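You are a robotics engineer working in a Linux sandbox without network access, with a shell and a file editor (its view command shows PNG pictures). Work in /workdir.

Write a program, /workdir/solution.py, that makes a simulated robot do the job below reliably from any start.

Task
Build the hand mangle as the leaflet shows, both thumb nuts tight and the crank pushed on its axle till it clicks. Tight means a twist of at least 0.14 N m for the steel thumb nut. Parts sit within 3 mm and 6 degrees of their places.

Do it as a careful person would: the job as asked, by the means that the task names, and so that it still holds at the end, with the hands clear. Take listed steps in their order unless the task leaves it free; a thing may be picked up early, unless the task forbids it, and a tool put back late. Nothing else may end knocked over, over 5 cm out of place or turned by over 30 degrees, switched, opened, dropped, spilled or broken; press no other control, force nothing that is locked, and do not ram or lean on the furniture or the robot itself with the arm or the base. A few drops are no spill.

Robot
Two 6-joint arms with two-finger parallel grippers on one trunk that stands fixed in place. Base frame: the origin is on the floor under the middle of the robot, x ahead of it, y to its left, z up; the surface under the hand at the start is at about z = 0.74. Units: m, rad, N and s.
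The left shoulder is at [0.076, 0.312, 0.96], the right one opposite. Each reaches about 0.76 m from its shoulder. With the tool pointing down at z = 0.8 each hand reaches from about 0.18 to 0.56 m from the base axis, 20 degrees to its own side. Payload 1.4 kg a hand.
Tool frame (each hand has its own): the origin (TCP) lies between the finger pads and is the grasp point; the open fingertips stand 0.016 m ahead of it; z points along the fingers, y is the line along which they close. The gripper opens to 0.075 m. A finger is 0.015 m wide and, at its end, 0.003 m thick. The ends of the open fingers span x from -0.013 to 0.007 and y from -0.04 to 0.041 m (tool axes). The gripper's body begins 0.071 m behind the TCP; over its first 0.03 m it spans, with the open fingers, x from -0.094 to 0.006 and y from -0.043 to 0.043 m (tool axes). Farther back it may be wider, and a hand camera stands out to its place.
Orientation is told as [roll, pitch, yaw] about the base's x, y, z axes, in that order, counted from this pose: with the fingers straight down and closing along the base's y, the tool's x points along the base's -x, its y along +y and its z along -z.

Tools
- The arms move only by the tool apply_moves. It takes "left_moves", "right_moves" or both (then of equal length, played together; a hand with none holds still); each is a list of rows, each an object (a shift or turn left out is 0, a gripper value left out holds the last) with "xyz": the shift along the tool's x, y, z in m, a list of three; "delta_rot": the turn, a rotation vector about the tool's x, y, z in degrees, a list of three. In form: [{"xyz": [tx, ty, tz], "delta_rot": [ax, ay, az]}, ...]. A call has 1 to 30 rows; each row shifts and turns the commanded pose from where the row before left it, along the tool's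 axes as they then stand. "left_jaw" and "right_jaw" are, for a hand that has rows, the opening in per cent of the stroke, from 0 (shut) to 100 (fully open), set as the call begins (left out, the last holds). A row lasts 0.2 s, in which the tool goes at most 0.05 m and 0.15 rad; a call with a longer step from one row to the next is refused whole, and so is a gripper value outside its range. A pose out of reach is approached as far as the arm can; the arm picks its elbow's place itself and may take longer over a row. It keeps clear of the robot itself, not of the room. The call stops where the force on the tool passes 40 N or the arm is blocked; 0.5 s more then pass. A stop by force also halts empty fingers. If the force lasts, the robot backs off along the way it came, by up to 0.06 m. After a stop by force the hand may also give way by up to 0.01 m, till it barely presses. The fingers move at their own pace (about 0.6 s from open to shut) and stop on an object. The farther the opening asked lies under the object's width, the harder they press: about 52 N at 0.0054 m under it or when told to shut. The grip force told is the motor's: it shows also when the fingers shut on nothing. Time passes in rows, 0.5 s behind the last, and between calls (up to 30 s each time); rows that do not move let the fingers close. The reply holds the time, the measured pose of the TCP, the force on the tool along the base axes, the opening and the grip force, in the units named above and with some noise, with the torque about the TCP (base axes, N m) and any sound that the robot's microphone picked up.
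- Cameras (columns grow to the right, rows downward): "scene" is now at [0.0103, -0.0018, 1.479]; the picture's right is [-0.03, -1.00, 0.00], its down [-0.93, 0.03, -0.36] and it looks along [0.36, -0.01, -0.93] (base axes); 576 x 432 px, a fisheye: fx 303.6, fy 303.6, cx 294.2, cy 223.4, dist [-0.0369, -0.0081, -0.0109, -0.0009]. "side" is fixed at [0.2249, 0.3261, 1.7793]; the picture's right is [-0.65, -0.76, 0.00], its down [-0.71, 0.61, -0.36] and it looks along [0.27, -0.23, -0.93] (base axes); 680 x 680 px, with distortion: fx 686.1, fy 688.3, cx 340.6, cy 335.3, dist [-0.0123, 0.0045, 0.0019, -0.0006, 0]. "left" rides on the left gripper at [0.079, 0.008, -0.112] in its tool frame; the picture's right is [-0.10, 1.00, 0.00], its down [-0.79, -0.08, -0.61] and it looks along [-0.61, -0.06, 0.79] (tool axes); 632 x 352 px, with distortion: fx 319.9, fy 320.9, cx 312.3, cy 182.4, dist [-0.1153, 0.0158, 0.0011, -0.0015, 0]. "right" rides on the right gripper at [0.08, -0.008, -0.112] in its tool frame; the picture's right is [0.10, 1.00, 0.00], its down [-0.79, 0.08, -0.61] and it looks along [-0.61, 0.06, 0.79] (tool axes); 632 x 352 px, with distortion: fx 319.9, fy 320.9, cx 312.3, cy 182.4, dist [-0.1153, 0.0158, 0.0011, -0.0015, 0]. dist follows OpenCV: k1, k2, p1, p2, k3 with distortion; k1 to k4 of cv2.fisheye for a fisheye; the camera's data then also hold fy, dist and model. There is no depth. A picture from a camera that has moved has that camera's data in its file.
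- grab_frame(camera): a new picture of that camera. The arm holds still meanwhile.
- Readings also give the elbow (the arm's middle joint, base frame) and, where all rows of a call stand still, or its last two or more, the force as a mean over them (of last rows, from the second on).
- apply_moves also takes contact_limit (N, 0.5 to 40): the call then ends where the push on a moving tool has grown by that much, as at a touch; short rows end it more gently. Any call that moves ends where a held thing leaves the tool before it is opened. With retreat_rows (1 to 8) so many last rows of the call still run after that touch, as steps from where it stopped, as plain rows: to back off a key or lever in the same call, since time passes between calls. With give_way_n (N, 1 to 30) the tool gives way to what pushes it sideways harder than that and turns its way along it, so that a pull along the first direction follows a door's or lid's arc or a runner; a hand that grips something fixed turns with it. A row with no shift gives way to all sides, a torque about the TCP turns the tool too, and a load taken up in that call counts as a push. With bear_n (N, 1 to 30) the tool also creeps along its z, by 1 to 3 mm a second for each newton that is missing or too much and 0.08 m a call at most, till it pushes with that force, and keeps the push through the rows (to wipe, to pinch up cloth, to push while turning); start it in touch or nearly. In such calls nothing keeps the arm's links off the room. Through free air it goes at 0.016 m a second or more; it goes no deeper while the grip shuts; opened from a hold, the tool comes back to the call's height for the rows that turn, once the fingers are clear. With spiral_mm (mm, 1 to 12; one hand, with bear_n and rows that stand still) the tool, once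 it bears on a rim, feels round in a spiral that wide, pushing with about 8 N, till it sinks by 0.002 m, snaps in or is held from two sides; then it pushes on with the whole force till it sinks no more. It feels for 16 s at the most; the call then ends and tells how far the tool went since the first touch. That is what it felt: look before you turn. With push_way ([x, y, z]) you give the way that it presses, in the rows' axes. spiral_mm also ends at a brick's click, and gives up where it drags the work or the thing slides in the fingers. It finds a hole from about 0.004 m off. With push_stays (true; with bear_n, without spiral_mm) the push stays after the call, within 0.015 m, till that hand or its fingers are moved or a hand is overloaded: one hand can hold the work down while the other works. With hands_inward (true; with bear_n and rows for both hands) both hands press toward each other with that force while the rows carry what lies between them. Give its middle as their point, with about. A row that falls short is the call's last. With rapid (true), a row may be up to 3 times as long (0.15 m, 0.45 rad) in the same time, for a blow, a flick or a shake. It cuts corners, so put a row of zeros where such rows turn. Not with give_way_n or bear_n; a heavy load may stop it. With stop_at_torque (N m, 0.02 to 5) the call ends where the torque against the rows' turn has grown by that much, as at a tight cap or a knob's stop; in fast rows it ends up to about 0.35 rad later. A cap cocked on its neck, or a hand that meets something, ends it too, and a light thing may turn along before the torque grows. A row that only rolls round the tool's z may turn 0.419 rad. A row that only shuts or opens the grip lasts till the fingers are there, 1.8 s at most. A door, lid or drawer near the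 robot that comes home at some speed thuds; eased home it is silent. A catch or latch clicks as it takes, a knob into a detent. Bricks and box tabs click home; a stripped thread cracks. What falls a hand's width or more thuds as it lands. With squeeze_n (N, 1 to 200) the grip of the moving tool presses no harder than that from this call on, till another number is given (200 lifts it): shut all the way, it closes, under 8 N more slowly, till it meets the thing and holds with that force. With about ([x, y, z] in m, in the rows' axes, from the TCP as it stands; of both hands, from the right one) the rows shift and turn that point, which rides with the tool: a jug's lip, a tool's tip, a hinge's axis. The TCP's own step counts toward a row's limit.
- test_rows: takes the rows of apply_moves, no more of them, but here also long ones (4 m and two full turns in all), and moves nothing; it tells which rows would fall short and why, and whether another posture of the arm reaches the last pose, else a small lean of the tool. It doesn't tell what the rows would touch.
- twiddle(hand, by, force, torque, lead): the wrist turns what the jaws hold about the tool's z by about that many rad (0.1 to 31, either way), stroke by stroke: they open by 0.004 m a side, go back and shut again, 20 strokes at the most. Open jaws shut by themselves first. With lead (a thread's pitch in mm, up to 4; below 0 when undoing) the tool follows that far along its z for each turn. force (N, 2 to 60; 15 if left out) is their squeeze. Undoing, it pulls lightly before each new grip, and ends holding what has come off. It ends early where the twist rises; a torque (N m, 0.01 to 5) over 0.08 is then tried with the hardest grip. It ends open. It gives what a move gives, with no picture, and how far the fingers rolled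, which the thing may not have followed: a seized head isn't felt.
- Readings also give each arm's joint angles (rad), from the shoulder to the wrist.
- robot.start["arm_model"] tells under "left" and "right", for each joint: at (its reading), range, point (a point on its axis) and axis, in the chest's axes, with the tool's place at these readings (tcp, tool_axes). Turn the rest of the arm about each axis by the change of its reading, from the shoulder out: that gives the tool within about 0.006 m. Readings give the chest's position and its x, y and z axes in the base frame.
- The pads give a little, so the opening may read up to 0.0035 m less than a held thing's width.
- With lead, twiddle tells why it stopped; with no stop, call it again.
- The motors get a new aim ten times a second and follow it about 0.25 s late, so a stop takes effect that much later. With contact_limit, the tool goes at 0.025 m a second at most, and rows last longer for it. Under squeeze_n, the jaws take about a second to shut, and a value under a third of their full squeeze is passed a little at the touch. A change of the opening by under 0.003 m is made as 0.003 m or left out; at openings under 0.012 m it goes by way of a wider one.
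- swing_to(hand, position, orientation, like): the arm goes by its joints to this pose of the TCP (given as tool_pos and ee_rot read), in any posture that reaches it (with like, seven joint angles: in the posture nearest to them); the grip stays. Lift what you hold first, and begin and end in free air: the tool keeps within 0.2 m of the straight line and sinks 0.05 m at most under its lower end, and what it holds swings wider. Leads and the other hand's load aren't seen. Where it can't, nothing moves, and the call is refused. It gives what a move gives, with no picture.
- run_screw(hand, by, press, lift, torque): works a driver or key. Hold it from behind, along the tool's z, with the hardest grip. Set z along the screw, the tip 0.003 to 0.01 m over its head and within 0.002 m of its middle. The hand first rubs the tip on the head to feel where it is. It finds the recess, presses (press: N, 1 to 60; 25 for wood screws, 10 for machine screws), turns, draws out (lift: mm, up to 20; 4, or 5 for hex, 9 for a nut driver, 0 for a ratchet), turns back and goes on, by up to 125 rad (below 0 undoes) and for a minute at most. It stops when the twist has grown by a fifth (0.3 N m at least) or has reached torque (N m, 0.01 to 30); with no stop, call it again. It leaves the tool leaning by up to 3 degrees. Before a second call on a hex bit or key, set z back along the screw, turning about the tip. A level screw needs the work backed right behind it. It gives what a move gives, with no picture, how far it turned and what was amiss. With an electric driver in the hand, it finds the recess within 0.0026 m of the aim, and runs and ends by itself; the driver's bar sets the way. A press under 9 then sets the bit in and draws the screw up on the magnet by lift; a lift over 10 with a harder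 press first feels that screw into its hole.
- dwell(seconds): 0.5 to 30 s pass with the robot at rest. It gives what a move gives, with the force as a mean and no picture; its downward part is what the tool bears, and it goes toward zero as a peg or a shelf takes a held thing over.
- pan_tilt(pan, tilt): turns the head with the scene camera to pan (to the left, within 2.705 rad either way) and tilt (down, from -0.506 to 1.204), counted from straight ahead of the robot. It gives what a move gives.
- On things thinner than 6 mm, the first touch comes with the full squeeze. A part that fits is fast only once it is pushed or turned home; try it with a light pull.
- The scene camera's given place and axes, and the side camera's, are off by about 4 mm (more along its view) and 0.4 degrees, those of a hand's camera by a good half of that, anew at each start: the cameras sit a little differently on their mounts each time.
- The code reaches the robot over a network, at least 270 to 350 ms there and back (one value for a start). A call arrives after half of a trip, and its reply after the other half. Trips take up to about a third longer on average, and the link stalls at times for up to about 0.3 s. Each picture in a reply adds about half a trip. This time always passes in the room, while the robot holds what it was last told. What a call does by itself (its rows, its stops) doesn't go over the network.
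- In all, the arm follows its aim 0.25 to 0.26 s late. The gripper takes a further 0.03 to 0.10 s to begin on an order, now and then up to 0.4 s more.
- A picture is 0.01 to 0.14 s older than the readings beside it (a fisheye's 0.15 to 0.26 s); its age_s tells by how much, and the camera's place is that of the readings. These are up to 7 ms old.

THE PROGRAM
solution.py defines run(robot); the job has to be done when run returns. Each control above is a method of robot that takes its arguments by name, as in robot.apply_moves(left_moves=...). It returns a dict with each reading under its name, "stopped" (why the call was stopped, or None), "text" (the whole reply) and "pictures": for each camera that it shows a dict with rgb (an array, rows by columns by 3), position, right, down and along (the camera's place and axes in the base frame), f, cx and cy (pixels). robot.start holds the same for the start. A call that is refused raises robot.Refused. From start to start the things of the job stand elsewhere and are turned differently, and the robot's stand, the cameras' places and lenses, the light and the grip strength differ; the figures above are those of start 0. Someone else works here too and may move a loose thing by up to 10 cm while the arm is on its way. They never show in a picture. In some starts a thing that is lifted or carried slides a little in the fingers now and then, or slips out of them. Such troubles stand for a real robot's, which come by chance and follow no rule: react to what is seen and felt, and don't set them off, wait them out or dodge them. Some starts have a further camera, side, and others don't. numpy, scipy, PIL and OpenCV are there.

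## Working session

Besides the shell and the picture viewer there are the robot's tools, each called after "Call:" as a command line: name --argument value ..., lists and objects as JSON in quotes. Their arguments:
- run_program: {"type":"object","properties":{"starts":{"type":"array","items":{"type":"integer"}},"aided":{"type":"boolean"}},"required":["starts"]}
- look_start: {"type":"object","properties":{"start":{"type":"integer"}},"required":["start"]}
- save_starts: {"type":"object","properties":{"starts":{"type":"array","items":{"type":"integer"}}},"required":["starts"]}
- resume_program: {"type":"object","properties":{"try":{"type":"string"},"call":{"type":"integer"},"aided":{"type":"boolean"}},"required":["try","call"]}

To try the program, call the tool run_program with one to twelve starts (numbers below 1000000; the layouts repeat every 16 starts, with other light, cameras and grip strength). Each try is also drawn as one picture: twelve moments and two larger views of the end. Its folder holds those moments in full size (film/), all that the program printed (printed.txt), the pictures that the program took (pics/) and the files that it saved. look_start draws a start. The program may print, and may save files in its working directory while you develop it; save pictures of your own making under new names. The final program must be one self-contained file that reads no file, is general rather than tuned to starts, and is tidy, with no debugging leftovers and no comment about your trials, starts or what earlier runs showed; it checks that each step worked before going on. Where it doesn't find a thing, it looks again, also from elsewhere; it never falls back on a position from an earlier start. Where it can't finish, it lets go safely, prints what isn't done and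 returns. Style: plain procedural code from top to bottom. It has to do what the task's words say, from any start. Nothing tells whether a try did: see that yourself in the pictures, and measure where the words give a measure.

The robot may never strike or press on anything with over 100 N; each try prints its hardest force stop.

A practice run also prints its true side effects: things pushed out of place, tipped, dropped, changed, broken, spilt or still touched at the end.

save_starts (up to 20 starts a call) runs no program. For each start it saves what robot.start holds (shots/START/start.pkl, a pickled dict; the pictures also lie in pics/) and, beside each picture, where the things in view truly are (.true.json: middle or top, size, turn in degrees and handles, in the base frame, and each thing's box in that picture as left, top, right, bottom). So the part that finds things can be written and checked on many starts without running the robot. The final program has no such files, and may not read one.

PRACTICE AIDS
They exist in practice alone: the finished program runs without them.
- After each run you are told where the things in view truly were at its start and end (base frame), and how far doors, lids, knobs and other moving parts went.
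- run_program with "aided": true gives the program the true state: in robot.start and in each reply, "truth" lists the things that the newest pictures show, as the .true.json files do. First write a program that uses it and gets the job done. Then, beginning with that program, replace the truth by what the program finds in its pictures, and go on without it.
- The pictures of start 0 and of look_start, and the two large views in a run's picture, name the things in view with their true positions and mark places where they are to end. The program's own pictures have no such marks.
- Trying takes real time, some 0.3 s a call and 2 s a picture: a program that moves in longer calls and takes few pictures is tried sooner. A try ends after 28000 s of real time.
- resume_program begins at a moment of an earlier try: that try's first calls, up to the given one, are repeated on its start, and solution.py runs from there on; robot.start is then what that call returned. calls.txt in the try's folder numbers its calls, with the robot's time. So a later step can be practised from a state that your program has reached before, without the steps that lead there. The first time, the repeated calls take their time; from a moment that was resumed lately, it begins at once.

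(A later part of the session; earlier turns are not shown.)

```bash
cd /workdir; cat src/a_geometry.py src/b_shapes.py
```

```text
"""Builds the hand mangle.

Everything is reckoned in the frame of the work board: the origin lies on the board under the middle of the
mangle's base, x points away from the robot, y along the rollers, z up. Shapes are given in mm, poses in m.
"""
import itertools

import cv2
import numpy as np
from scipy.spatial import ConvexHull
from scipy.spatial.transform import Rotation

cv2.setNumThreads(1)
MM = 1e-3
DEG = np.pi / 180
EX, EY, EZ = np.eye(3)


# ---------------------------------------------------------------- poses (single or stacked)

def unit(v):
    return v / np.maximum(np.linalg.norm(v, axis=-1, keepdims=True), 1e-12)


def pose(R=np.eye(3), p=(0, 0, 0)):
    T = np.zeros(np.broadcast_shapes(np.shape(R)[:-2], np.shape(p)[:-1]) + (4, 4))
    T[..., :3, :3], T[..., :3, 3], T[..., 3, 3] = R, p, 1
    return T


def shift(p):
    return pose(p=p)


def at(x=0, y=0, z=0):
    return shift(np.array([x, y, z]) * MM)


def spin(v):
    v = np.array(v, float)
    return pose(Rotation.from_rotvec(v.reshape(-1, 3)).as_matrix().reshape(v.shape[:-1] + (3, 3)))


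def turn(axis, angle):
    return spin(np.multiply.outer(angle, axis))


def twist(x):
    return pose(spin(x[..., 3:])[..., :3, :3], x[..., :3])


def untwist(T):
    v = Rotation.from_matrix(T[..., :3, :3].reshape(-1, 3, 3)).as_rotvec()
    return np.concatenate([T[..., :3, 3], v.reshape(T.shape[:-2] + (3,))], -1)


def inv(T):
    R = np.swapaxes(T[..., :3, :3], -1, -2)
    return pose(R, -(R @ T[..., :3, 3:])[..., 0])


def move(T, P):
    P = np.asarray(P)
    if P.ndim == 1:
        return T[..., :3, :3] @ P + T[..., :3, 3]
    return P @ np.swapaxes(T[..., :3, :3], -1, -2) + T[..., None, :3, 3]


def adjoint(T):
    R, p = T[:3, :3], T[:3, 3]
    return np.block([[R, np.cross(p, R.T).T], [np.zeros((3, 3)), R]])


def bend(a, b):
    """The shortest turn that takes direction a into direction b."""
    axis = np.cross(a, b)
    return turn(unit(axis), np.arctan2(np.linalg.norm(axis), np.dot(a, b)))


def about(point, R):
    return shift(point) @ R @ shift(-np.asarray(point))


def grid(*axes):
    return np.stack(np.meshgrid(*axes, indexing='ij'), -1).reshape(-1, len(axes))


def products(*sets):
    out = np.eye(4)[None]
    for s in sets:
        out = (out[:, None] @ np.reshape(s, (1, -1, 4, 4))).reshape(-1, 4, 4)
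    return out


def turns(axis, n):
    return turn(axis, np.arange(n) * 2 * np.pi / n)


# ---------------------------------------------------------------- the arms' kinematics

SIDE = {'left': 1, 'right': -1}
OTHER = {'left': 'right', 'right': 'left'}
DOWN = turn(EY, np.pi)
Q_LOW = np.array([-2.583, -1.535, 0.035, -1.535, 0.035, -2.059])
Q_HIGH = np.array([3.019, 2.059, 3.054, 1.535, 3.106, 2.059])
FLANGE = at(166.3, 0, -44) @ turn(EY, np.pi / 2)


def chain(hand, q):
    """The frames of elbow, wrist and tool at the joint angles q, in the robot's base frame."""
    s = SIDE[hand]
    upper = at(60, 300 * s, 960) @ turn(EZ, -s * q[..., 0]) @ at(20) @ turn(EY, q[..., 1])
    elbow = upper @ at(z=264) @ turn(EY, q[..., 2] - np.pi / 2)
    wrist = elbow @ at(245, 0, 60) @ turn(EY, q[..., 3])
    return elbow, wrist, wrist @ at(74) @ turn(EZ, s * (q[..., 4] - np.pi / 2)) @ turn(EX, -s * q[..., 5]) @ FLANGE


def forward(hand, q):
    return chain(hand, q)[2]


def inverse(hand, T):
    """Joint angles for the tool poses T, and the room left to the nearest limit (rad; negative: out of reach)."""
    s = SIDE[hand]
    F = T @ inv(FLANGE)
    W = F[..., :3, 3] - [0.06, 0.3 * s, 0.96]
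    swing = np.arctan2(W[..., 1], W[..., 0])
    R = turn(EZ, -swing) @ F
    pitch, yaw = np.arctan2(-R[..., 2, 0], R[..., 0, 0]), np.arcsin(R[..., 1, 0].clip(-1, 1))
    roll = np.arctan2(-R[..., 1, 2], R[..., 1, 1])
    r, h = np.hypot(W[..., 0], W[..., 1]) - 0.02 - 0.074 * np.cos(pitch), W[..., 2] + 0.074 * np.sin(pitch)
    a, b = 0.264, np.hypot(0.245, 0.06)
    c = (r * r + h * h - a * a - b * b) / (2 * a * b)
    knee = np.arccos(c.clip(-1, 1))
    q1 = np.arctan2(r, h) - np.arctan2(b * np.sin(knee), a + b * np.cos(knee))
    q2 = knee + np.arctan2(0.06, 0.245)
    q = np.stack([-s * swing, q1, q2, pitch - q1 - q2 + np.pi / 2, np.pi / 2 + s * yaw, -s * roll], -1)
    return q, np.minimum(np.minimum(q - Q_LOW, Q_HIGH - q).min(-1), (0.97 - c) * 1.5)


def jacobian(hand, q, point=(0, 0, 0)):
    """How a point of the tool shifts and how the tool turns (base axes) with each joint."""
    T = forward(hand, np.asarray(q)[..., None, :] + np.eye(7, 6) * 1e-6) @ shift(point)
    D = T[..., :6, :, :] - T[..., 6:, :, :]
    S = D[..., :3, :3] @ np.swapaxes(T[..., 6:, :3, :3], -1, -2)
    return np.swapaxes(np.concatenate([D[..., :3, 3], S[..., [2, 0, 1], [1, 2, 0]]], -1), -1, -2) / 1e-6


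# ---------------------------------------------------------------- shapes, made of convex pieces

def hull(points, colour, blunt=0):
    """A convex piece. The edges of a blunt one are rounded and count for less in a picture."""
    V = np.array(points, float) * MM
    H = ConvexHull(V)
    planes, face = np.unique(H.equations.round(7) + 0., axis=0, return_inverse=True)
    edges = [(*V[np.delete(corners, k)], planes[face[i], :3], planes[face[j], :3])
             for i, corners in enumerate(H.simplices) for k, j in enumerate(H.neighbors[i])
             if i < j and planes[face[i], :3] @ planes[face[j], :3] < 0.9999]
    V = V[H.vertices]
    mid = (V.min(0) + V.max(0)) / 2
    return dict(V=V, planes=planes, edges=edges, colour=colour, blunt=blunt, faces=H.points[H.simplices],
                mid=mid, radius=np.linalg.norm(V - mid, axis=1).max())


def box(x, y, z, colour, blunt=0):
    return hull(grid(x, y, z), colour, blunt)


def circle(r, h, centre=(0, 0), axis=2, n=28):
    a = np.arange(n) * 2 * np.pi / n
    return np.roll(np.c_[centre[0] + r * np.cos(a), centre[1] + r * np.sin(a), np.full(n, h)], axis + 1, axis=1)


def rod(profile, colour, centre=(0, 0), axis=2):
    return hull(np.vstack([circle(r, h, centre, axis) for r, h in profile]), colour)


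def outside(pieces, P):
    """How far the points P lie outside the pieces, at least."""
    return np.min([(P @ c['planes'][:, :3].T + c['planes'][:, 3]).max(-1) for c in pieces], axis=0)


def shape(pieces, holes=(), step=3):
    """Pieces with points along their edges. A row of 'edges' holds place, direction, the two faces' normals,
    weight, sort (0 a corner, 1 a crease, 2 the rim of a hole, 3 a line on a round surface) and spacing."""
    rows = []
    for c in pieces:
        for a, b, m, n in c['edges']:
            length = np.linalg.norm(b - a)
            count = max(1, round(min(length / MM / step, 6 + length / MM / step / 2)))
            rows += [np.r_[a + (t + .5) / count * (b - a), (b - a) / length, m, n, 1 / (1 + c['blunt']),
                           3 * (m @ n > .93), length / count] for t in range(count)]
    E = np.array(rows)
    out, side = unit(E[:, 6:9] + E[:, 9:12]), unit(E[:, 6:9] - E[:, 9:12])
    over, left, right = (outside(pieces, E[:, :3] + 2e-4 * d) < 0 for d in (out, side, -side))
    crease = over & (left != right) & (E[:, 13] == 0)
    E[crease, 13] = 1
    E = E[crease | ~(over | left | right)]
    for r, h, centre, axis, sign in holes:
        C = circle(r, h, centre, axis, 16) * MM
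        normal, outward = np.eye(3)[axis] * sign, unit(C - C.mean(0))
        E = np.vstack([E, np.c_[C, np.cross(normal, outward), [normal] * 16, -outward, [[1, 2, r * MM * .4]] * 16]])
    V = np.vstack([c['V'] for c in pieces])
    mid = (V.min(0) + V.max(0)) / 2
    return dict(pieces=pieces, edges=E, V=V, mid=mid, radius=np.linalg.norm(V - mid, axis=1).max())


def skin(pieces, step):
    """Points all over the pieces' surfaces, about step mm apart."""
    P = [c['V'] for c in pieces]
    for corners in np.concatenate([c['faces'] for c in pieces]):
        n = int(np.linalg.norm(corners - np.roll(corners, 1, 0), axis=1).max() / MM / step * 2) + 1
        w = grid(np.arange(n + 1), np.arange(n + 1))
        w = w[w.sum(1) <= n] / n
        P.append(np.c_[w, 1 - w.sum(1)] @ corners)
    P = np.vstack(P)
    P = P[outside(pieces, P) > -1e-5]
    P = P[np.argsort(-np.linalg.norm(P - P.mean(0), axis=1))]
    return P[np.unique(np.floor(P / MM / step + .5), axis=0, return_index=True)[1]]


BOTH = (1, -1)
BOARD_X, BOARD_Y, TABLE_Z = (-249, 99), (-384.5, 361.3), -11
FRAME_JIGS, ROLLER_JIGS, APRON_JIG, BAR_JIG = (-20, 55), (341, 277), -255, (-190, -10)
STUD_X, STUD_Y, STUD_TOP, BASE_TOP, FRAME_TOP, SOCKET_X = 17.5, 97, 158, 22, 116, -55


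def board_shape():
    P = [box(BOARD_X, BOARD_Y, (TABLE_Z, 0), 'brown')]
    for s in BOTH:
        P += [box((x + 9 * s, x + 15.8 * s), (171, 219), (0, 12), 'wood') for x in FRAME_JIGS]
        P += [box((-65 + 52 * e, -65 + 68 * e), (y + 16.4 * s, y + 21.3 * s), (0, 8), 'wood')
              for y in ROLLER_JIGS for e in BOTH]
        P += [box((-15 + 61 * s, -15 + 68.6 * s), (-30, 30), (0, 7), 'wood'),
              box((-45, 15), (131.2 * s, 138.7 * s), (0, 7), 'wood'),
              box((-35, 35), (APRON_JIG + 6.6 * s, APRON_JIG + 13.4 * s), (0, 12.2), 'wood')]
    return shape(P, step=4)


def base_shape():
    P = [box((-75, 44), (-129, 129), (0, BASE_TOP), 'wood', 9)]
    for s in BOTH:
        P += [hull([(x, STUD_Y * s + e * y, BASE_TOP + z) for x in (-27, 27)
                    for y, z in ((8.6, 0), (14, 0), (14, 6), (10.4, 6), (8.6, 3))], 'green', 1) for e in BOTH]
        P += [box((28.8 * s, 31.5 * s), (-50, 50), (BASE_TOP, 27), 'wood', 1),
              box((SOCKET_X + 6.7 * s, SOCKET_X + 12.9 * s), (-58, 58), (BASE_TOP, 36), 'wood'),
              box((SOCKET_X - 6.7, SOCKET_X + 6.7), (50.7 * s, 58 * s), (BASE_TOP, 36), 'wood'),
              rod([(3, BASE_TOP), (3, STUD_TOP - 1), (2, STUD_TOP)], 'steel', (STUD_X * s, STUD_Y * s))]
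    return shape(P)


def frame_shape():
    P = [box((7.2 * s, 28 * s), (-7.8, 7.8), (0, 94), 'green') for s in BOTH]
    return shape(P + [box((-7.2, 7.2), (-7.8, 7.8), (0, 22), 'green')], [(3.7, 94, (STUD_X, 0), 2, 1)], 2)


def bearing_shape(colour, upper):
    """An H of two flanges and a web with a V groove; the upper one is upside down and has a pin."""
    P = []
    cheek = ((13, 0), (9.8, 0), (8.5, 3), (8.5, 15.7), (9.8, 18.7), (13, 18.7))
    for s in BOTH:
        parts = [[(s * x, y, z) for y in (-13, 13) for x, z in ((0, 0), (5.3, 0), (6.6, 3), (6.6, 18.7), (0, 12.1))]]
        parts += [[(s * x, e * y, z) for y, z in cheek for x in (13, 6.6 if z else 5.3)] for e in BOTH]
        P += [hull([(x, y, 18.7 - z if upper else z) for x, y, z in part], colour) for part in parts]
    if upper:
        P.append(rod([(4, 18.7), (4, 25.7), (2.5, 27.7)], colour))
    return shape(P, step=1.5)


def roller_shape(colour, long_end):
    return shape([rod([(17, -83), (17, 83)], colour, axis=1)] +
                 [rod([(6, 83 * s), (6, (end - 1.5) * s), (4.5, end * s)], 'steel', axis=1)
                  for s, end in ((1, 115), (-1, long_end))], step=2.5)


def pan_shape():
    P = [box((-26.2, 26.2), (-79.2, 79.2), (0, 1.5), 'steel')]
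    for s in BOTH:
        P += [box((26.2 * s, 27.8 * s), (-80.8, 80.8), (0, 18), 'steel'),
              box((-26.2, 26.2), (79.2 * s, 80.8 * s), (0, 18), 'steel')]
    return shape(P)


def finger_shape(s):
    knuckle = [(x, s * y, -11) for x in (-26, 6.5) for y in (0, 7.5)]
    tip = [(x, s * y, 16) for x in (-6.5, 6.5) for y in (0, 2.8)]
    root = [(x, s * y, z) for x in (-72, 6.5) for y in (4.4, 25) for z in (-53, -62)]
    return shape([hull(tip + knuckle, 'black'), hull(knuckle + root, 'black', 3)])


def hand_pieces(s):
    return [box((-94, 8), (-48, 48), (-101, -64), 'black'), rod([(34, -101), (34, -140)], 'black', (-44, 0)),
            box((-86, -2), (-42, 42), (-205, -140), 'black'), box((-15, 72), (8 * s - 7, 8 * s + 7), (-134, -110), 'black'),
            box((70, 95), (8 * s - 12, 8 * s + 12), (-133, -107), 'black')]


SHAPES = dict(
    board=board_shape(), base=base_shape(), frame=frame_shape(), pan=pan_shape(),
    lower_bearing=bearing_shape('brass', False), upper_bearing=bearing_shape('black', True),
    lower_roller=roller_shape('cream', 115), upper_roller=roller_shape('blue', 138),
    buffer=shape([rod([(8.9, 0), (10.1, 6), (10.1, 10), (8.9, 16)], 'red')],
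                 [(4.6, 16, (0, 0), 2, 1), (4.6, 0, (0, 0), 2, -1)], 1.5),
    bar=shape([box((-27, 27), (-112, 112), (0, 14), 'wood')],
              [(3.8, 14, (STUD_X * s, STUD_Y * s), 2, 1) for s in BOTH]),
    nut=shape([rod([(6, 0), (6, 6)], 'steel'), rod([(12, 6), (12, 17)], 'steel')],
              [(3.3, 17, (0, 0), 2, 1), (3.3, 0, (0, 0), 2, -1)], 1.5),
    apron=shape([box((-6, 6), (-50, 50), (0, 47.5), 'wood'), box((-19.7, 19.7), (-74.7, 74.7), (47.5, 55.7), 'wood', 1)]),
    crank=shape([rod([(12, 0), (12, -21)], 'red', axis=1), box((-11.6, 11.6), (-18.4, -11.7), (-71.4, -9.6), 'red', 1),
                 rod([(12, -18.4), (12, -58), (10, -60)], 'wood', (-60, 0), 1)], [(7.6, 0, (0, 0), 1, 1)], 2))
FINGERS = {s: finger_shape(s) for s in BOTH}
PALM = shape(hand_pieces(1)[:1], step=50)
```

```bash
cd /workdir; cat src/c_belief.py src/d_seeing.py
```

```text
# ---------------------------------------------------------------- what is known: one Kalman filter
# Its state holds where the robot stands, how each arm and camera differs from its readings, and where each
# thing lies. A thing's pose is given on the board or, while it is held, in the tool.

KINDS = dict(base='base', pan='pan', frame_1='frame', frame_2='frame', lower_bearing_1='lower_bearing',
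             lower_bearing_2='lower_bearing', lower_roller='lower_roller', upper_roller='upper_roller',
             upper_bearing_1='upper_bearing', upper_bearing_2='upper_bearing', buffer_1='buffer', buffer_2='buffer',
             bar='bar', nut_1='nut', nut_2='nut', apron='apron', crank='crank')
ARM_TERMS = dict(zero=([0] * 6, [15, 25, 25, 45, 45, 45]), flex=([0, -12, -5, -35, -80, 0], [1, 15, 15, 30, 60, 40]),
                 play=([-2, -1, 0, 0, -1, -.5], [1.5] * 6), mount=([0] * 6, [9, 5, 5, 6, 12, 2]),
                 eye=([0] * 6, [2, 2, 2.5, 4, 4, 4]), drift=([0] * 6, [.8, .8, .8, 2.5, 2.5, 2.5]))
SLOT = {key: np.arange(6) + 6 * i for i, key in
        enumerate(['stand', 'head', *itertools.product(SIDE, ARM_TERMS), *KINDS])}
WEIGHT_AT = np.array([-40, 0, -100]) * MM
world = {}
things = {}
arms = {}


def begin(start):
    """Sets up the filter from the first readings."""
    n = 6 * len(SLOT)
    world.update(X=np.zeros(n), P=np.eye(n) * 1e-6, stand=at(-550, 0, -751), table=at(), maps=None)
    things.clear()
    for hand in SIDE:
        tool = read_tool(start, hand)
        q = inverse(hand, tool)[0]
        arms[hand] = dict(q=q, aim=q, seen_at=q, opening=start[hand + '_opening'], sag=SAG.copy(), parked=False,
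                          eye=inv(tool) @ read_camera(start['pictures'][hand]))
        for term, (mean, spread) in ARM_TERMS.items():
            forget((hand, term), np.array(spread) * 1e-3)
            world['X'][SLOT[hand, term]] = np.array(mean) * 1e-3


def read_tool(reply, hand):
    return pose(Rotation.from_euler('xyz', reply[hand + '_ee_rot']).as_matrix(), reply[hand + '_tool_pos']) @ DOWN


def read_camera(picture):
    u, _, v = np.linalg.svd(np.array([picture['right'], picture['down'], picture['along']], float).T)
    return pose(u @ v, picture['position'])


def spread(mm, mrad):
    return np.r_[np.ones(3) * mm, np.ones(3) * mrad] * 1e-3


def forget(key, sigma):
    i = SLOT[key]
    world['X'][i] = world['P'][i] = world['P'][:, i] = 0
    world['P'][i, i] = np.square(sigma)


def loosen(key, sigma):
    world['P'][SLOT[key], SLOT[key]] += np.square(sigma)


def put(name, T, sigma, hand=None, **notes):
    """Takes a thing to be at T; sigma is along the axes of the board, or of the hand that holds it."""
    things[name] = dict(things.get(name, dict(seated=False)), T=T, hand=hand, **notes)
    forget(name, sigma)
    R = adjoint(pose(T[:3, :3].T))
    block = np.ix_(SLOT[name], SLOT[name])
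    world['P'][block] = R @ world['P'][block] @ R.T
    world['maps'] = None


def stand(X=None):
    """The robot's base frame on the board."""
    return twist((world['X'] if X is None else X)[..., SLOT['stand']]) @ world['stand']


def arm_frame(hand, X):
    shoulder = at(60, 300 * SIDE[hand], 960)
    return stand(X) @ shoulder @ twist(X[..., SLOT[hand, 'mount']]) @ inv(shoulder)


def joint_error(hand, q, lag, X):
    lever = jacobian(hand, q, WEIGHT_AT)[..., 2, :]
    return X[..., SLOT[hand, 'zero']] + X[..., SLOT[hand, 'flex']] * lever + X[..., SLOT[hand, 'play']] * np.tanh(lag / .003)


def tool(hand, q=None, X=None):
    """Where the tool truly is when the joints read q."""
    X, arm = world['X'] if X is None else X, arms[hand]
    q = arm['q'] if q is None else q
    true = q + joint_error(hand, q, arm['aim'] - arm['q'], X)
    return arm_frame(hand, X) @ forward(hand, true) @ twist(X[..., SLOT[hand, 'drift']])


def joints(hand, T, exact=True):
    """The joint readings that bring the tool to T, and the room left to the joints' limits."""
    X, arm = world['X'], arms[hand]
    true, room = inverse(hand, inv(arm_frame(hand, X)) @ T @ inv(twist(X[SLOT[hand, 'drift']])))
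    q = true - joint_error(hand, arm['q'], arm['aim'] - arm['q'], X)
    if exact:
        q = true - joint_error(hand, q, arm['aim'] - arm['q'], X)
    return q, np.minimum(np.minimum(q - Q_LOW, Q_HIGH - q).min(-1), room + .05)


def own_pose(name, X=None):
    return things[name]['T'] @ twist((world['X'] if X is None else X)[SLOT[name]])


def where(name):
    hand = things[name]['hand']
    return tool(hand) @ own_pose(name) if hand else own_pose(name)


def held(hand):
    return next((name for name, thing in things.items() if thing['hand'] == hand), None)


def shape_of(name):
    return SHAPES[KINDS[name]]


def middle(name):
    return move(where(name), shape_of(name)['mid'])


# ---------------------------------------------------------------- fitting shapes to a picture's edges

def project(pic, P):
    """Points in the camera's frame to pixels."""
    z = np.maximum(P[..., 2], 1e-3)
    x, y, d = P[..., 0] / z, P[..., 1] / z, pic['dist']
    r2 = x * x + y * y
    if pic['model'] == 'fisheye':
        r = np.sqrt(r2) + 1e-9
        t = np.arctan(r)
        s = t * np.polyval([d[3], d[2], d[1], d[0], 1], t * t) / r
        u, v = x * s, y * s
    else:
        r2 = np.minimum(r2, 2.5)
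        s = 1 + r2 * (d[0] + r2 * (d[1] + r2 * d[4]))
        u, v = x * s + 2 * d[2] * x * y + d[3] * (r2 + 2 * x * x), y * s + d[2] * (r2 + 2 * y * y) + 2 * d[3] * x * y
    return np.stack([pic['f'] * u + pic['cx'], pic['fy'] * v + pic['cy']], -1)


def in_picture(pic, P, border=3):
    uv, size = project(pic, P), np.array(pic['rgb'].shape[1::-1])
    return (P[..., 2] > .02) & ((uv > border) & (uv < size - 1 - border)).all(-1)


def sample(image, uv):
    flat = uv.reshape(-1, 2).astype(np.float32)
    padded = np.vstack([flat, np.zeros((1000 - len(flat) % 1000, 2), np.float32)]).reshape(-1, 1000, 2)
    values = cv2.remap(image, padded, None, cv2.INTER_LINEAR, borderMode=cv2.BORDER_REPLICATE)
    return values.reshape(padded.size // 2, -1)[:len(flat)].reshape(*uv.shape[:-1], *image.shape[2:])


def camera(pic, X=None):
    X, hand = world['X'] if X is None else X, pic['hand']
    if hand:
        return tool(hand, pic['q'], X) @ arms[hand]['eye'] @ twist(X[..., SLOT[hand, 'eye']])
    return stand(X) @ pic['read'] @ twist(X[..., SLOT['head']])


def bodies(pic, X=None):
    """All that a picture may show: name -> (shape, pose in the camera's frame)."""
    X, hand = world['X'] if X is None else X, pic['hand']
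    view = inv(camera(pic, X))
    out = {'board': (SHAPES['board'], view)}
    if hand:
        grip = inv(arms[hand]['eye'] @ twist(X[SLOT[hand, 'eye']]))
        out['palm'] = (PALM, grip)
        out.update({f'finger{s}': (FINGERS[s], grip @ shift(EY * s * pic['opening'] / 2)) for s in BOTH})
    for name, thing in things.items():
        if thing['hand'] in (None, hand):
            out[name] = (shape_of(name), (grip if thing['hand'] else view) @ own_pose(name, X))
    return out


def hidden(P, posed):
    """Which points (camera's frame) lie behind one of the posed shapes."""
    distance = np.linalg.norm(P, axis=1)
    rays, out = P / distance[:, None], np.zeros(len(P), bool)
    for body, M in posed:
        for c in body['pieces']:
            mid = move(M, c['mid'])
            near = np.flatnonzero(~out & (mid @ mid - (rays @ mid) ** 2 < c['radius'] ** 2))
            if len(near):
                normals = c['planes'][:, :3] @ M[:3, :3].T
                slope = rays[near] @ normals.T
                t = (normals @ M[:3, 3] - c['planes'][:, 3] - 8e-5) / np.where(np.abs(slope) < 1e-9, 1e-9, slope)
                enter, leave = np.where(slope < 0, t, 0).max(1), np.where(slope >= 0, t, 9).min(1)
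                out[near[enter < np.minimum(leave, distance[near])]] = True
    return out


def facing_edges(body, eye):
    """The edge points that face an eye (shape's frame)."""
    E = body['edges']
    ray = unit(eye - E[:, :3])
    a, b = (ray * E[:, 6:9]).sum(1), (ray * E[:, 9:12]).sum(1)
    low, high = np.minimum(a, b), np.maximum(a, b)
    return np.flatnonzero(np.choose(E[:, 13].astype(int), [(high > 0) & ((low < 0) | (low > .08)), low > 0, a > .2, a * b < 0]))


def visible_edges(pic, posed, names):
    found = {}
    for name in names:
        body, M = posed[name]
        i = facing_edges(body, inv(M)[:3, 3])
        C = move(M, body['edges'][i, :3])
        inside = in_picture(pic, C)
        found[name] = i[inside], C[inside]
    covered = hidden(np.vstack([C for i, C in found.values()]), posed.values())
    parts = np.split(covered, np.cumsum([len(i) for i, C in found.values()]))
    return {name: i[~part] for (name, (i, C)), part in zip(found.items(), parts) if (~part).sum() > 5}


def edge_geometry(pic, body, M, i):
    """For edge points: pixel, normal in the picture, how a twist of the shape moves them along it, and weight."""
    E = body['edges'][i]
    C = move(M, E[:, :3])
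    uv = project(pic, C)
    D = np.stack([project(pic, C + 1e-5 * M[:3, k]) - uv for k in range(3)], 2) / 1e-5
    tangent = np.einsum('nij,nj->ni', D, E[:, 3:6])
    normal = unit(tangent)[:, ::-1] * [1, -1]
    g = np.einsum('ni,nij->nj', normal, D)
    return uv, normal, np.c_[g, np.cross(E[:, :3], g)], E[:, 12] * np.minimum(np.linalg.norm(tangent, axis=1) * E[:, 14] / 3, 1)


def find_edges(pic, uv, normal, reach):
    """The offset along the normal to the likeliest edge within reach pixels, and how sure it is."""
    s = np.arange(-reach - 1.5, reach + 1.6, .5)
    across = np.array([-1.2, 0, 1.2])[:, None] * (normal[:, ::-1] * [1, -1])[:, None, None]
    line = sample(pic['image'], uv[:, None, None] + s[:, None, None] * normal[:, None, None] + across).mean(2)
    step = np.linalg.norm(line[:, 3:] - line[:, :-3], axis=2)
    contrast = step / np.sqrt((line[:, 3:] + line[:, :-3]).mean(2) / 2 + 20)
    s = (s[3:] + s[:-3]) / 2
    peak = (step[:, 1:-1] >= step[:, :-2]) & (step[:, 1:-1] > step[:, 2:])
    score = peak * np.sqrt(contrast[:, 1:-1]) * np.exp(-(s[1:-1] / reach) ** 2)
    rows, k = np.arange(len(uv)), score.argmax(1) + 1
    sure = np.clip((contrast[rows, k] - .35) / 1.5, 0, 1) * peak.any(1)
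    # an edge's true place shows in the light itself, not in the picture's gamma-coded values
    light = (line + 8) ** 2
    step = np.linalg.norm(light[:, 3:] - light[:, :-3], axis=2)
    near = (k[:, None] + [-1, 0, 1]).clip(1, len(s) - 2)
    k = near[rows, step[rows[:, None], near].argmax(1)]
    a, b, c = step[rows, k - 1], step[rows, k], step[rows, k + 1]
    return s[k] + (.25 * (a - c) / np.minimum(a - 2 * b + c, -1e-6)).clip(-.5, .5), sure


def edge_terms(pic, body, M, i, reach):
    uv, normal, J, weight = edge_geometry(pic, body, M, i)
    return (J, *find_edges(pic, uv, normal, reach), weight)


def edge_evidence(terms, x, reach):
    """Robust normal equations of edge terms at the twist x, and the share of the edges that is matched."""
    J, offset, sure, weight = terms
    miss = offset - J @ x
    w = sure * weight / (1 + (miss * 4 / reach) ** 2) ** 2 / (reach / 2) ** 2
    return J.T @ (J * w[:, None]), J.T @ (w * offset), weight @ ((sure > .12) * np.exp(-(miss / .8) ** 2)) / weight.sum()


def fit_one(pic, body, M, sigma, others, reaches=(4, 3, 2, 1.5)):
    """Fits one shape from the guess M, which has the covariance sigma in its own frame."""
    guess, prior, match = M, np.linalg.inv(sigma), 0
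    for k, reach in enumerate(reaches):
        if k % 2 == 0:
            seen = visible_edges(pic, {**others, 'it': (body, M)}, ['it'])
        if not seen:
            return M, 0
        terms, x, off = edge_terms(pic, body, M, seen['it'], reach), np.zeros(6), untwist(inv(guess) @ M)
        for _ in range(3):
            H, b, match = edge_evidence(terms, x, reach)
            x = np.linalg.solve(H + prior, b - prior @ off)
        M = M @ twist(x)
    return M, match


def camera_slopes(pic, X):
    """How the camera's own twist depends on the state: on the board, and on the hand."""
    hand = pic['hand']
    used = np.concatenate([SLOT['stand']] + ([SLOT[hand, term] for term in ARM_TERMS] if hand else [SLOT['head']]))
    on_board, on_hand = np.zeros((2, 6, len(X)))
    on_board[:, used] = untwist(inv(camera(pic, X)) @ camera(pic, X + np.eye(len(X))[used] * 1e-6)).T / 1e-6
    if hand:
        on_hand[:, SLOT[hand, 'eye']] = np.eye(6)
    return on_board, on_hand


def fit_all(pic, X, names, reaches):
    """One iterated update of the filter, begun at X. Returns state, information and (match, amount) per thing."""
    prior = np.linalg.inv(world['P'])
    on_board, on_hand = camera_slopes(pic, X)
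    H, matches = prior, {}
    for k, reach in enumerate(reaches):
        posed, blocks = bodies(pic, X), {}
        if k % 2 == 0:
            seen = visible_edges(pic, posed, names)
        for name, i in seen.items():
            body, M = posed[name]
            carried = name.startswith('finger') or name in things and things[name]['hand']
            A = -adjoint(inv(M)) @ (on_hand if carried else on_board)
            if name in things:
                A[:, SLOT[name]] += np.eye(6)
            # no shape is exact, so no picture pins it down better than this
            slack = .6 if name.startswith('finger') else .15
            blocks[name] = edge_terms(pic, body, M, i, reach), A, np.diag(spread(slack, slack / body['radius']) ** 2)
        dx = np.zeros(len(X))
        for _ in range(3):
            H, g = prior.copy(), prior @ (world['X'] - X)
            for name, (terms, A, noise) in blocks.items():
                h, b, match = edge_evidence(terms, A @ dx, reach)
                soften = np.linalg.inv(np.eye(6) + h @ noise)
                H += A.T @ soften @ h @ A
                g += A.T @ soften @ b
                matches[name] = match, terms[3].sum()
            dx = np.linalg.solve(H, g)
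        X = X + dx
    return X, H, matches


def edge_maps(pic):
    """For eight directions: how near each pixel is to an edge that runs that way."""
    if 'maps' not in pic:
        smooth = cv2.GaussianBlur(pic['image'], (0, 0), .8)
        gx, gy = cv2.Sobel(smooth, -1, 1, 0) / 5.3, cv2.Sobel(smooth, -1, 0, 1) / 5.3
        xx, xy, yy = (gx * gx).sum(2), (gx * gy).sum(2), (gy * gy).sum(2)
        strength = np.clip((np.sqrt((xx + yy) / (smooth.mean(2) + 20)) - .3) / 1.2, 0, 1)
        angle = .5 * np.arctan2(2 * xy, xx - yy)
        pic['maps'] = np.stack([strength * np.cos(angle - k * np.pi / 8) ** 8 for k in range(8)]).astype(np.float32)
    return pic['maps']


def widened(maps, size):
    wide = np.stack([cv2.GaussianBlur(cv2.dilate(m, np.ones((size, size))), (0, 0), size * .3) for m in maps])
    return wide - .7 * wide.mean(0)


def direction_bins(normal):
    return np.round(np.arctan2(normal[..., 1], normal[..., 0]) / np.pi * 8).astype(int) % 8


def peaks(score, places, apart, count):
    """The indices of the best scores whose places lie apart."""
    score, best = score.astype(float), []
    while len(best) < count and score.max() > -np.inf:
        best.append(score.argmax())
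        score[(np.abs(places - places[best[-1]]) <= apart).all(1)] = -np.inf
    return best


def best_views(pic, names, trials, count):
    """Of trial poses of the camera relative to its supposed pose, the indices in order of their edges' support."""
    posed = bodies(pic)
    seen = visible_edges(pic, posed, names)
    if not seen:
        return np.zeros(len(trials))
    C = np.vstack([move(posed[n][1], posed[n][0]['edges'][i, :3]) for n, i in seen.items()])
    geometry = [edge_geometry(pic, *posed[n], i) for n, i in seen.items()]
    normal, weight = (np.concatenate([g[k] for g in geometry]) for k in (1, 3))
    some = np.searchsorted(np.cumsum(weight), np.linspace(0, weight.sum(), count + 2)[1:-1])
    C, bins = C[some], direction_bins(normal[some])
    maps = np.pad(widened(edge_maps(pic), 5), ((0, 0), (1, 1), (1, 1)))
    score = []
    for batch in np.array_split(inv(trials), len(trials) // 400 + 1):
        u, v = np.moveaxis(project(pic, move(batch, C)).round().astype(int) + 1, -1, 0)
        score.append(maps[bins, v.clip(0, maps.shape[1] - 1), u.clip(0, maps.shape[2] - 1)].mean(1))
    return np.concatenate(score)


def fixed_match(matches):
    """How well, and on how many edges, what lies on the board agrees with a picture."""
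    rows = [m for name, m in matches.items() if name == 'board' or name in things and not things[name]['hand']]
    amount = sum(n for m, n in rows)
    return sum(m * n for m, n in rows) / (amount + 10), amount


def update(pic, trials=None, apart=0):
    """Updates the filter with a picture; with trials (twists of the camera) it first searches among these."""
    names = [name for name in bodies(pic) if name != 'palm' and name not in pic['ignore']]
    starts, reaches = [world['X']], (5, 4, 3, 2, 1.5, 1.5)
    if trials is not None:
        fixed = [name for name in names if name == 'board' or name in things and not things[name]['hand']]
        A, P = camera_slopes(pic, world['X'])[0], world['P']
        gain = P @ A.T @ np.linalg.inv(A @ P @ A.T + np.diag(spread(2, 2) ** 2))
        best = peaks(best_views(pic, fixed, twist(trials), 350), trials, apart, 3)
        starts, reaches = [world['X'] + gain @ trials[i] for i in best], (8, 6) + reaches
    X, H, matches = max((fit_all(pic, X, names, reaches) for X in starts), key=lambda fit: fixed_match(fit[2]))
    wrong = [name for name, (match, amount) in matches.items() if match < .25 and name in things]
    if wrong:
        X, H, rest = fit_all(pic, X, [name for name in names if name not in wrong], (2, 1.5))
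        matches.update(rest)
    return X, np.linalg.inv(H), matches


def take_picture(robot, name):
    pic = dict(robot.grab_frame(camera=name)['pictures'][name], hand=name if name in SIDE else None, ignore=[])
    pic.update(image=pic['rgb'].astype(np.float32), read=read_camera(pic), matches={})
    if pic['hand']:
        arm = arms[name]
        q = inverse(name, pic['read'] @ inv(arm['eye']))[0]
        pic.update(q=q, opening=arm['opening'])
        # the arm's unexplained error fades into a new one as the arm moves
        kept, i = np.exp(-np.linalg.norm(q - arm['seen_at']) / .6 - .03), SLOT[name, 'drift']
        world['X'][i] *= kept
        world['P'][i] *= kept
        world['P'][:, i] *= kept
        loosen((name, 'drift'), np.array(ARM_TERMS['drift'][1]) * 1e-3 * np.sqrt(1 - kept ** 2))
        arm['seen_at'] = q
    loosen('stand', np.array([.1, .1, 0, 0, 0, .3]) * 1e-3)
    return pic


def digest(pic):
    """Learns from a picture, searching more widely if it does not show what was expected."""
    A = camera_slopes(pic, world['X'])[0]
    doubt = np.sqrt(np.diag(A @ world['P'] @ A.T))
    span = np.arange(-.135, .14, .01)
    swings = grid([0], [0], [0], span, span, np.arange(-.09, .1, .03)), np.r_[1, 1, 1, .025, .025, .07]
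    X, P, matches = update(pic, *swings) if doubt[3:].max() > .012 else update(pic)
    match, amount = fixed_match(matches)
    if match < .35 and amount > 60:
        calm = world['P'].copy()
        loosen('stand', np.array([15, 15, 0, 0, 0, 30]) * 1e-3)
        wider = update(pic, *board_trials(pic, .03, .03, .06, .003))
        if fixed_match(wider[2])[0] > match + .15:
            X, P, matches = wider
        world['P'] = calm
    pic['matches'] = matches
    pic['sound'] = fixed_match(matches)[0] > .3
    if pic['sound'] or amount <= 60:
        world.update(X=X, P=(P + P.T) / 2, maps=None)
    return pic


def board_trials(pic, dx, dy, yaw, step):
    """Twists of the camera that would come from the board lying elsewhere on the table."""
    ways = grid(np.arange(-dx, dx + step / 2, step), np.arange(-dy, dy + step / 2, step), [0], [0], [0],
                np.arange(-yaw, yaw + .01, .02))
    T = camera(pic)
    return untwist(inv(T) @ twist(ways) @ T), np.r_[np.ones(3) * 4 * step, 1, 1, 1]


def look(robot, name):
    return digest(take_picture(robot, name))
```

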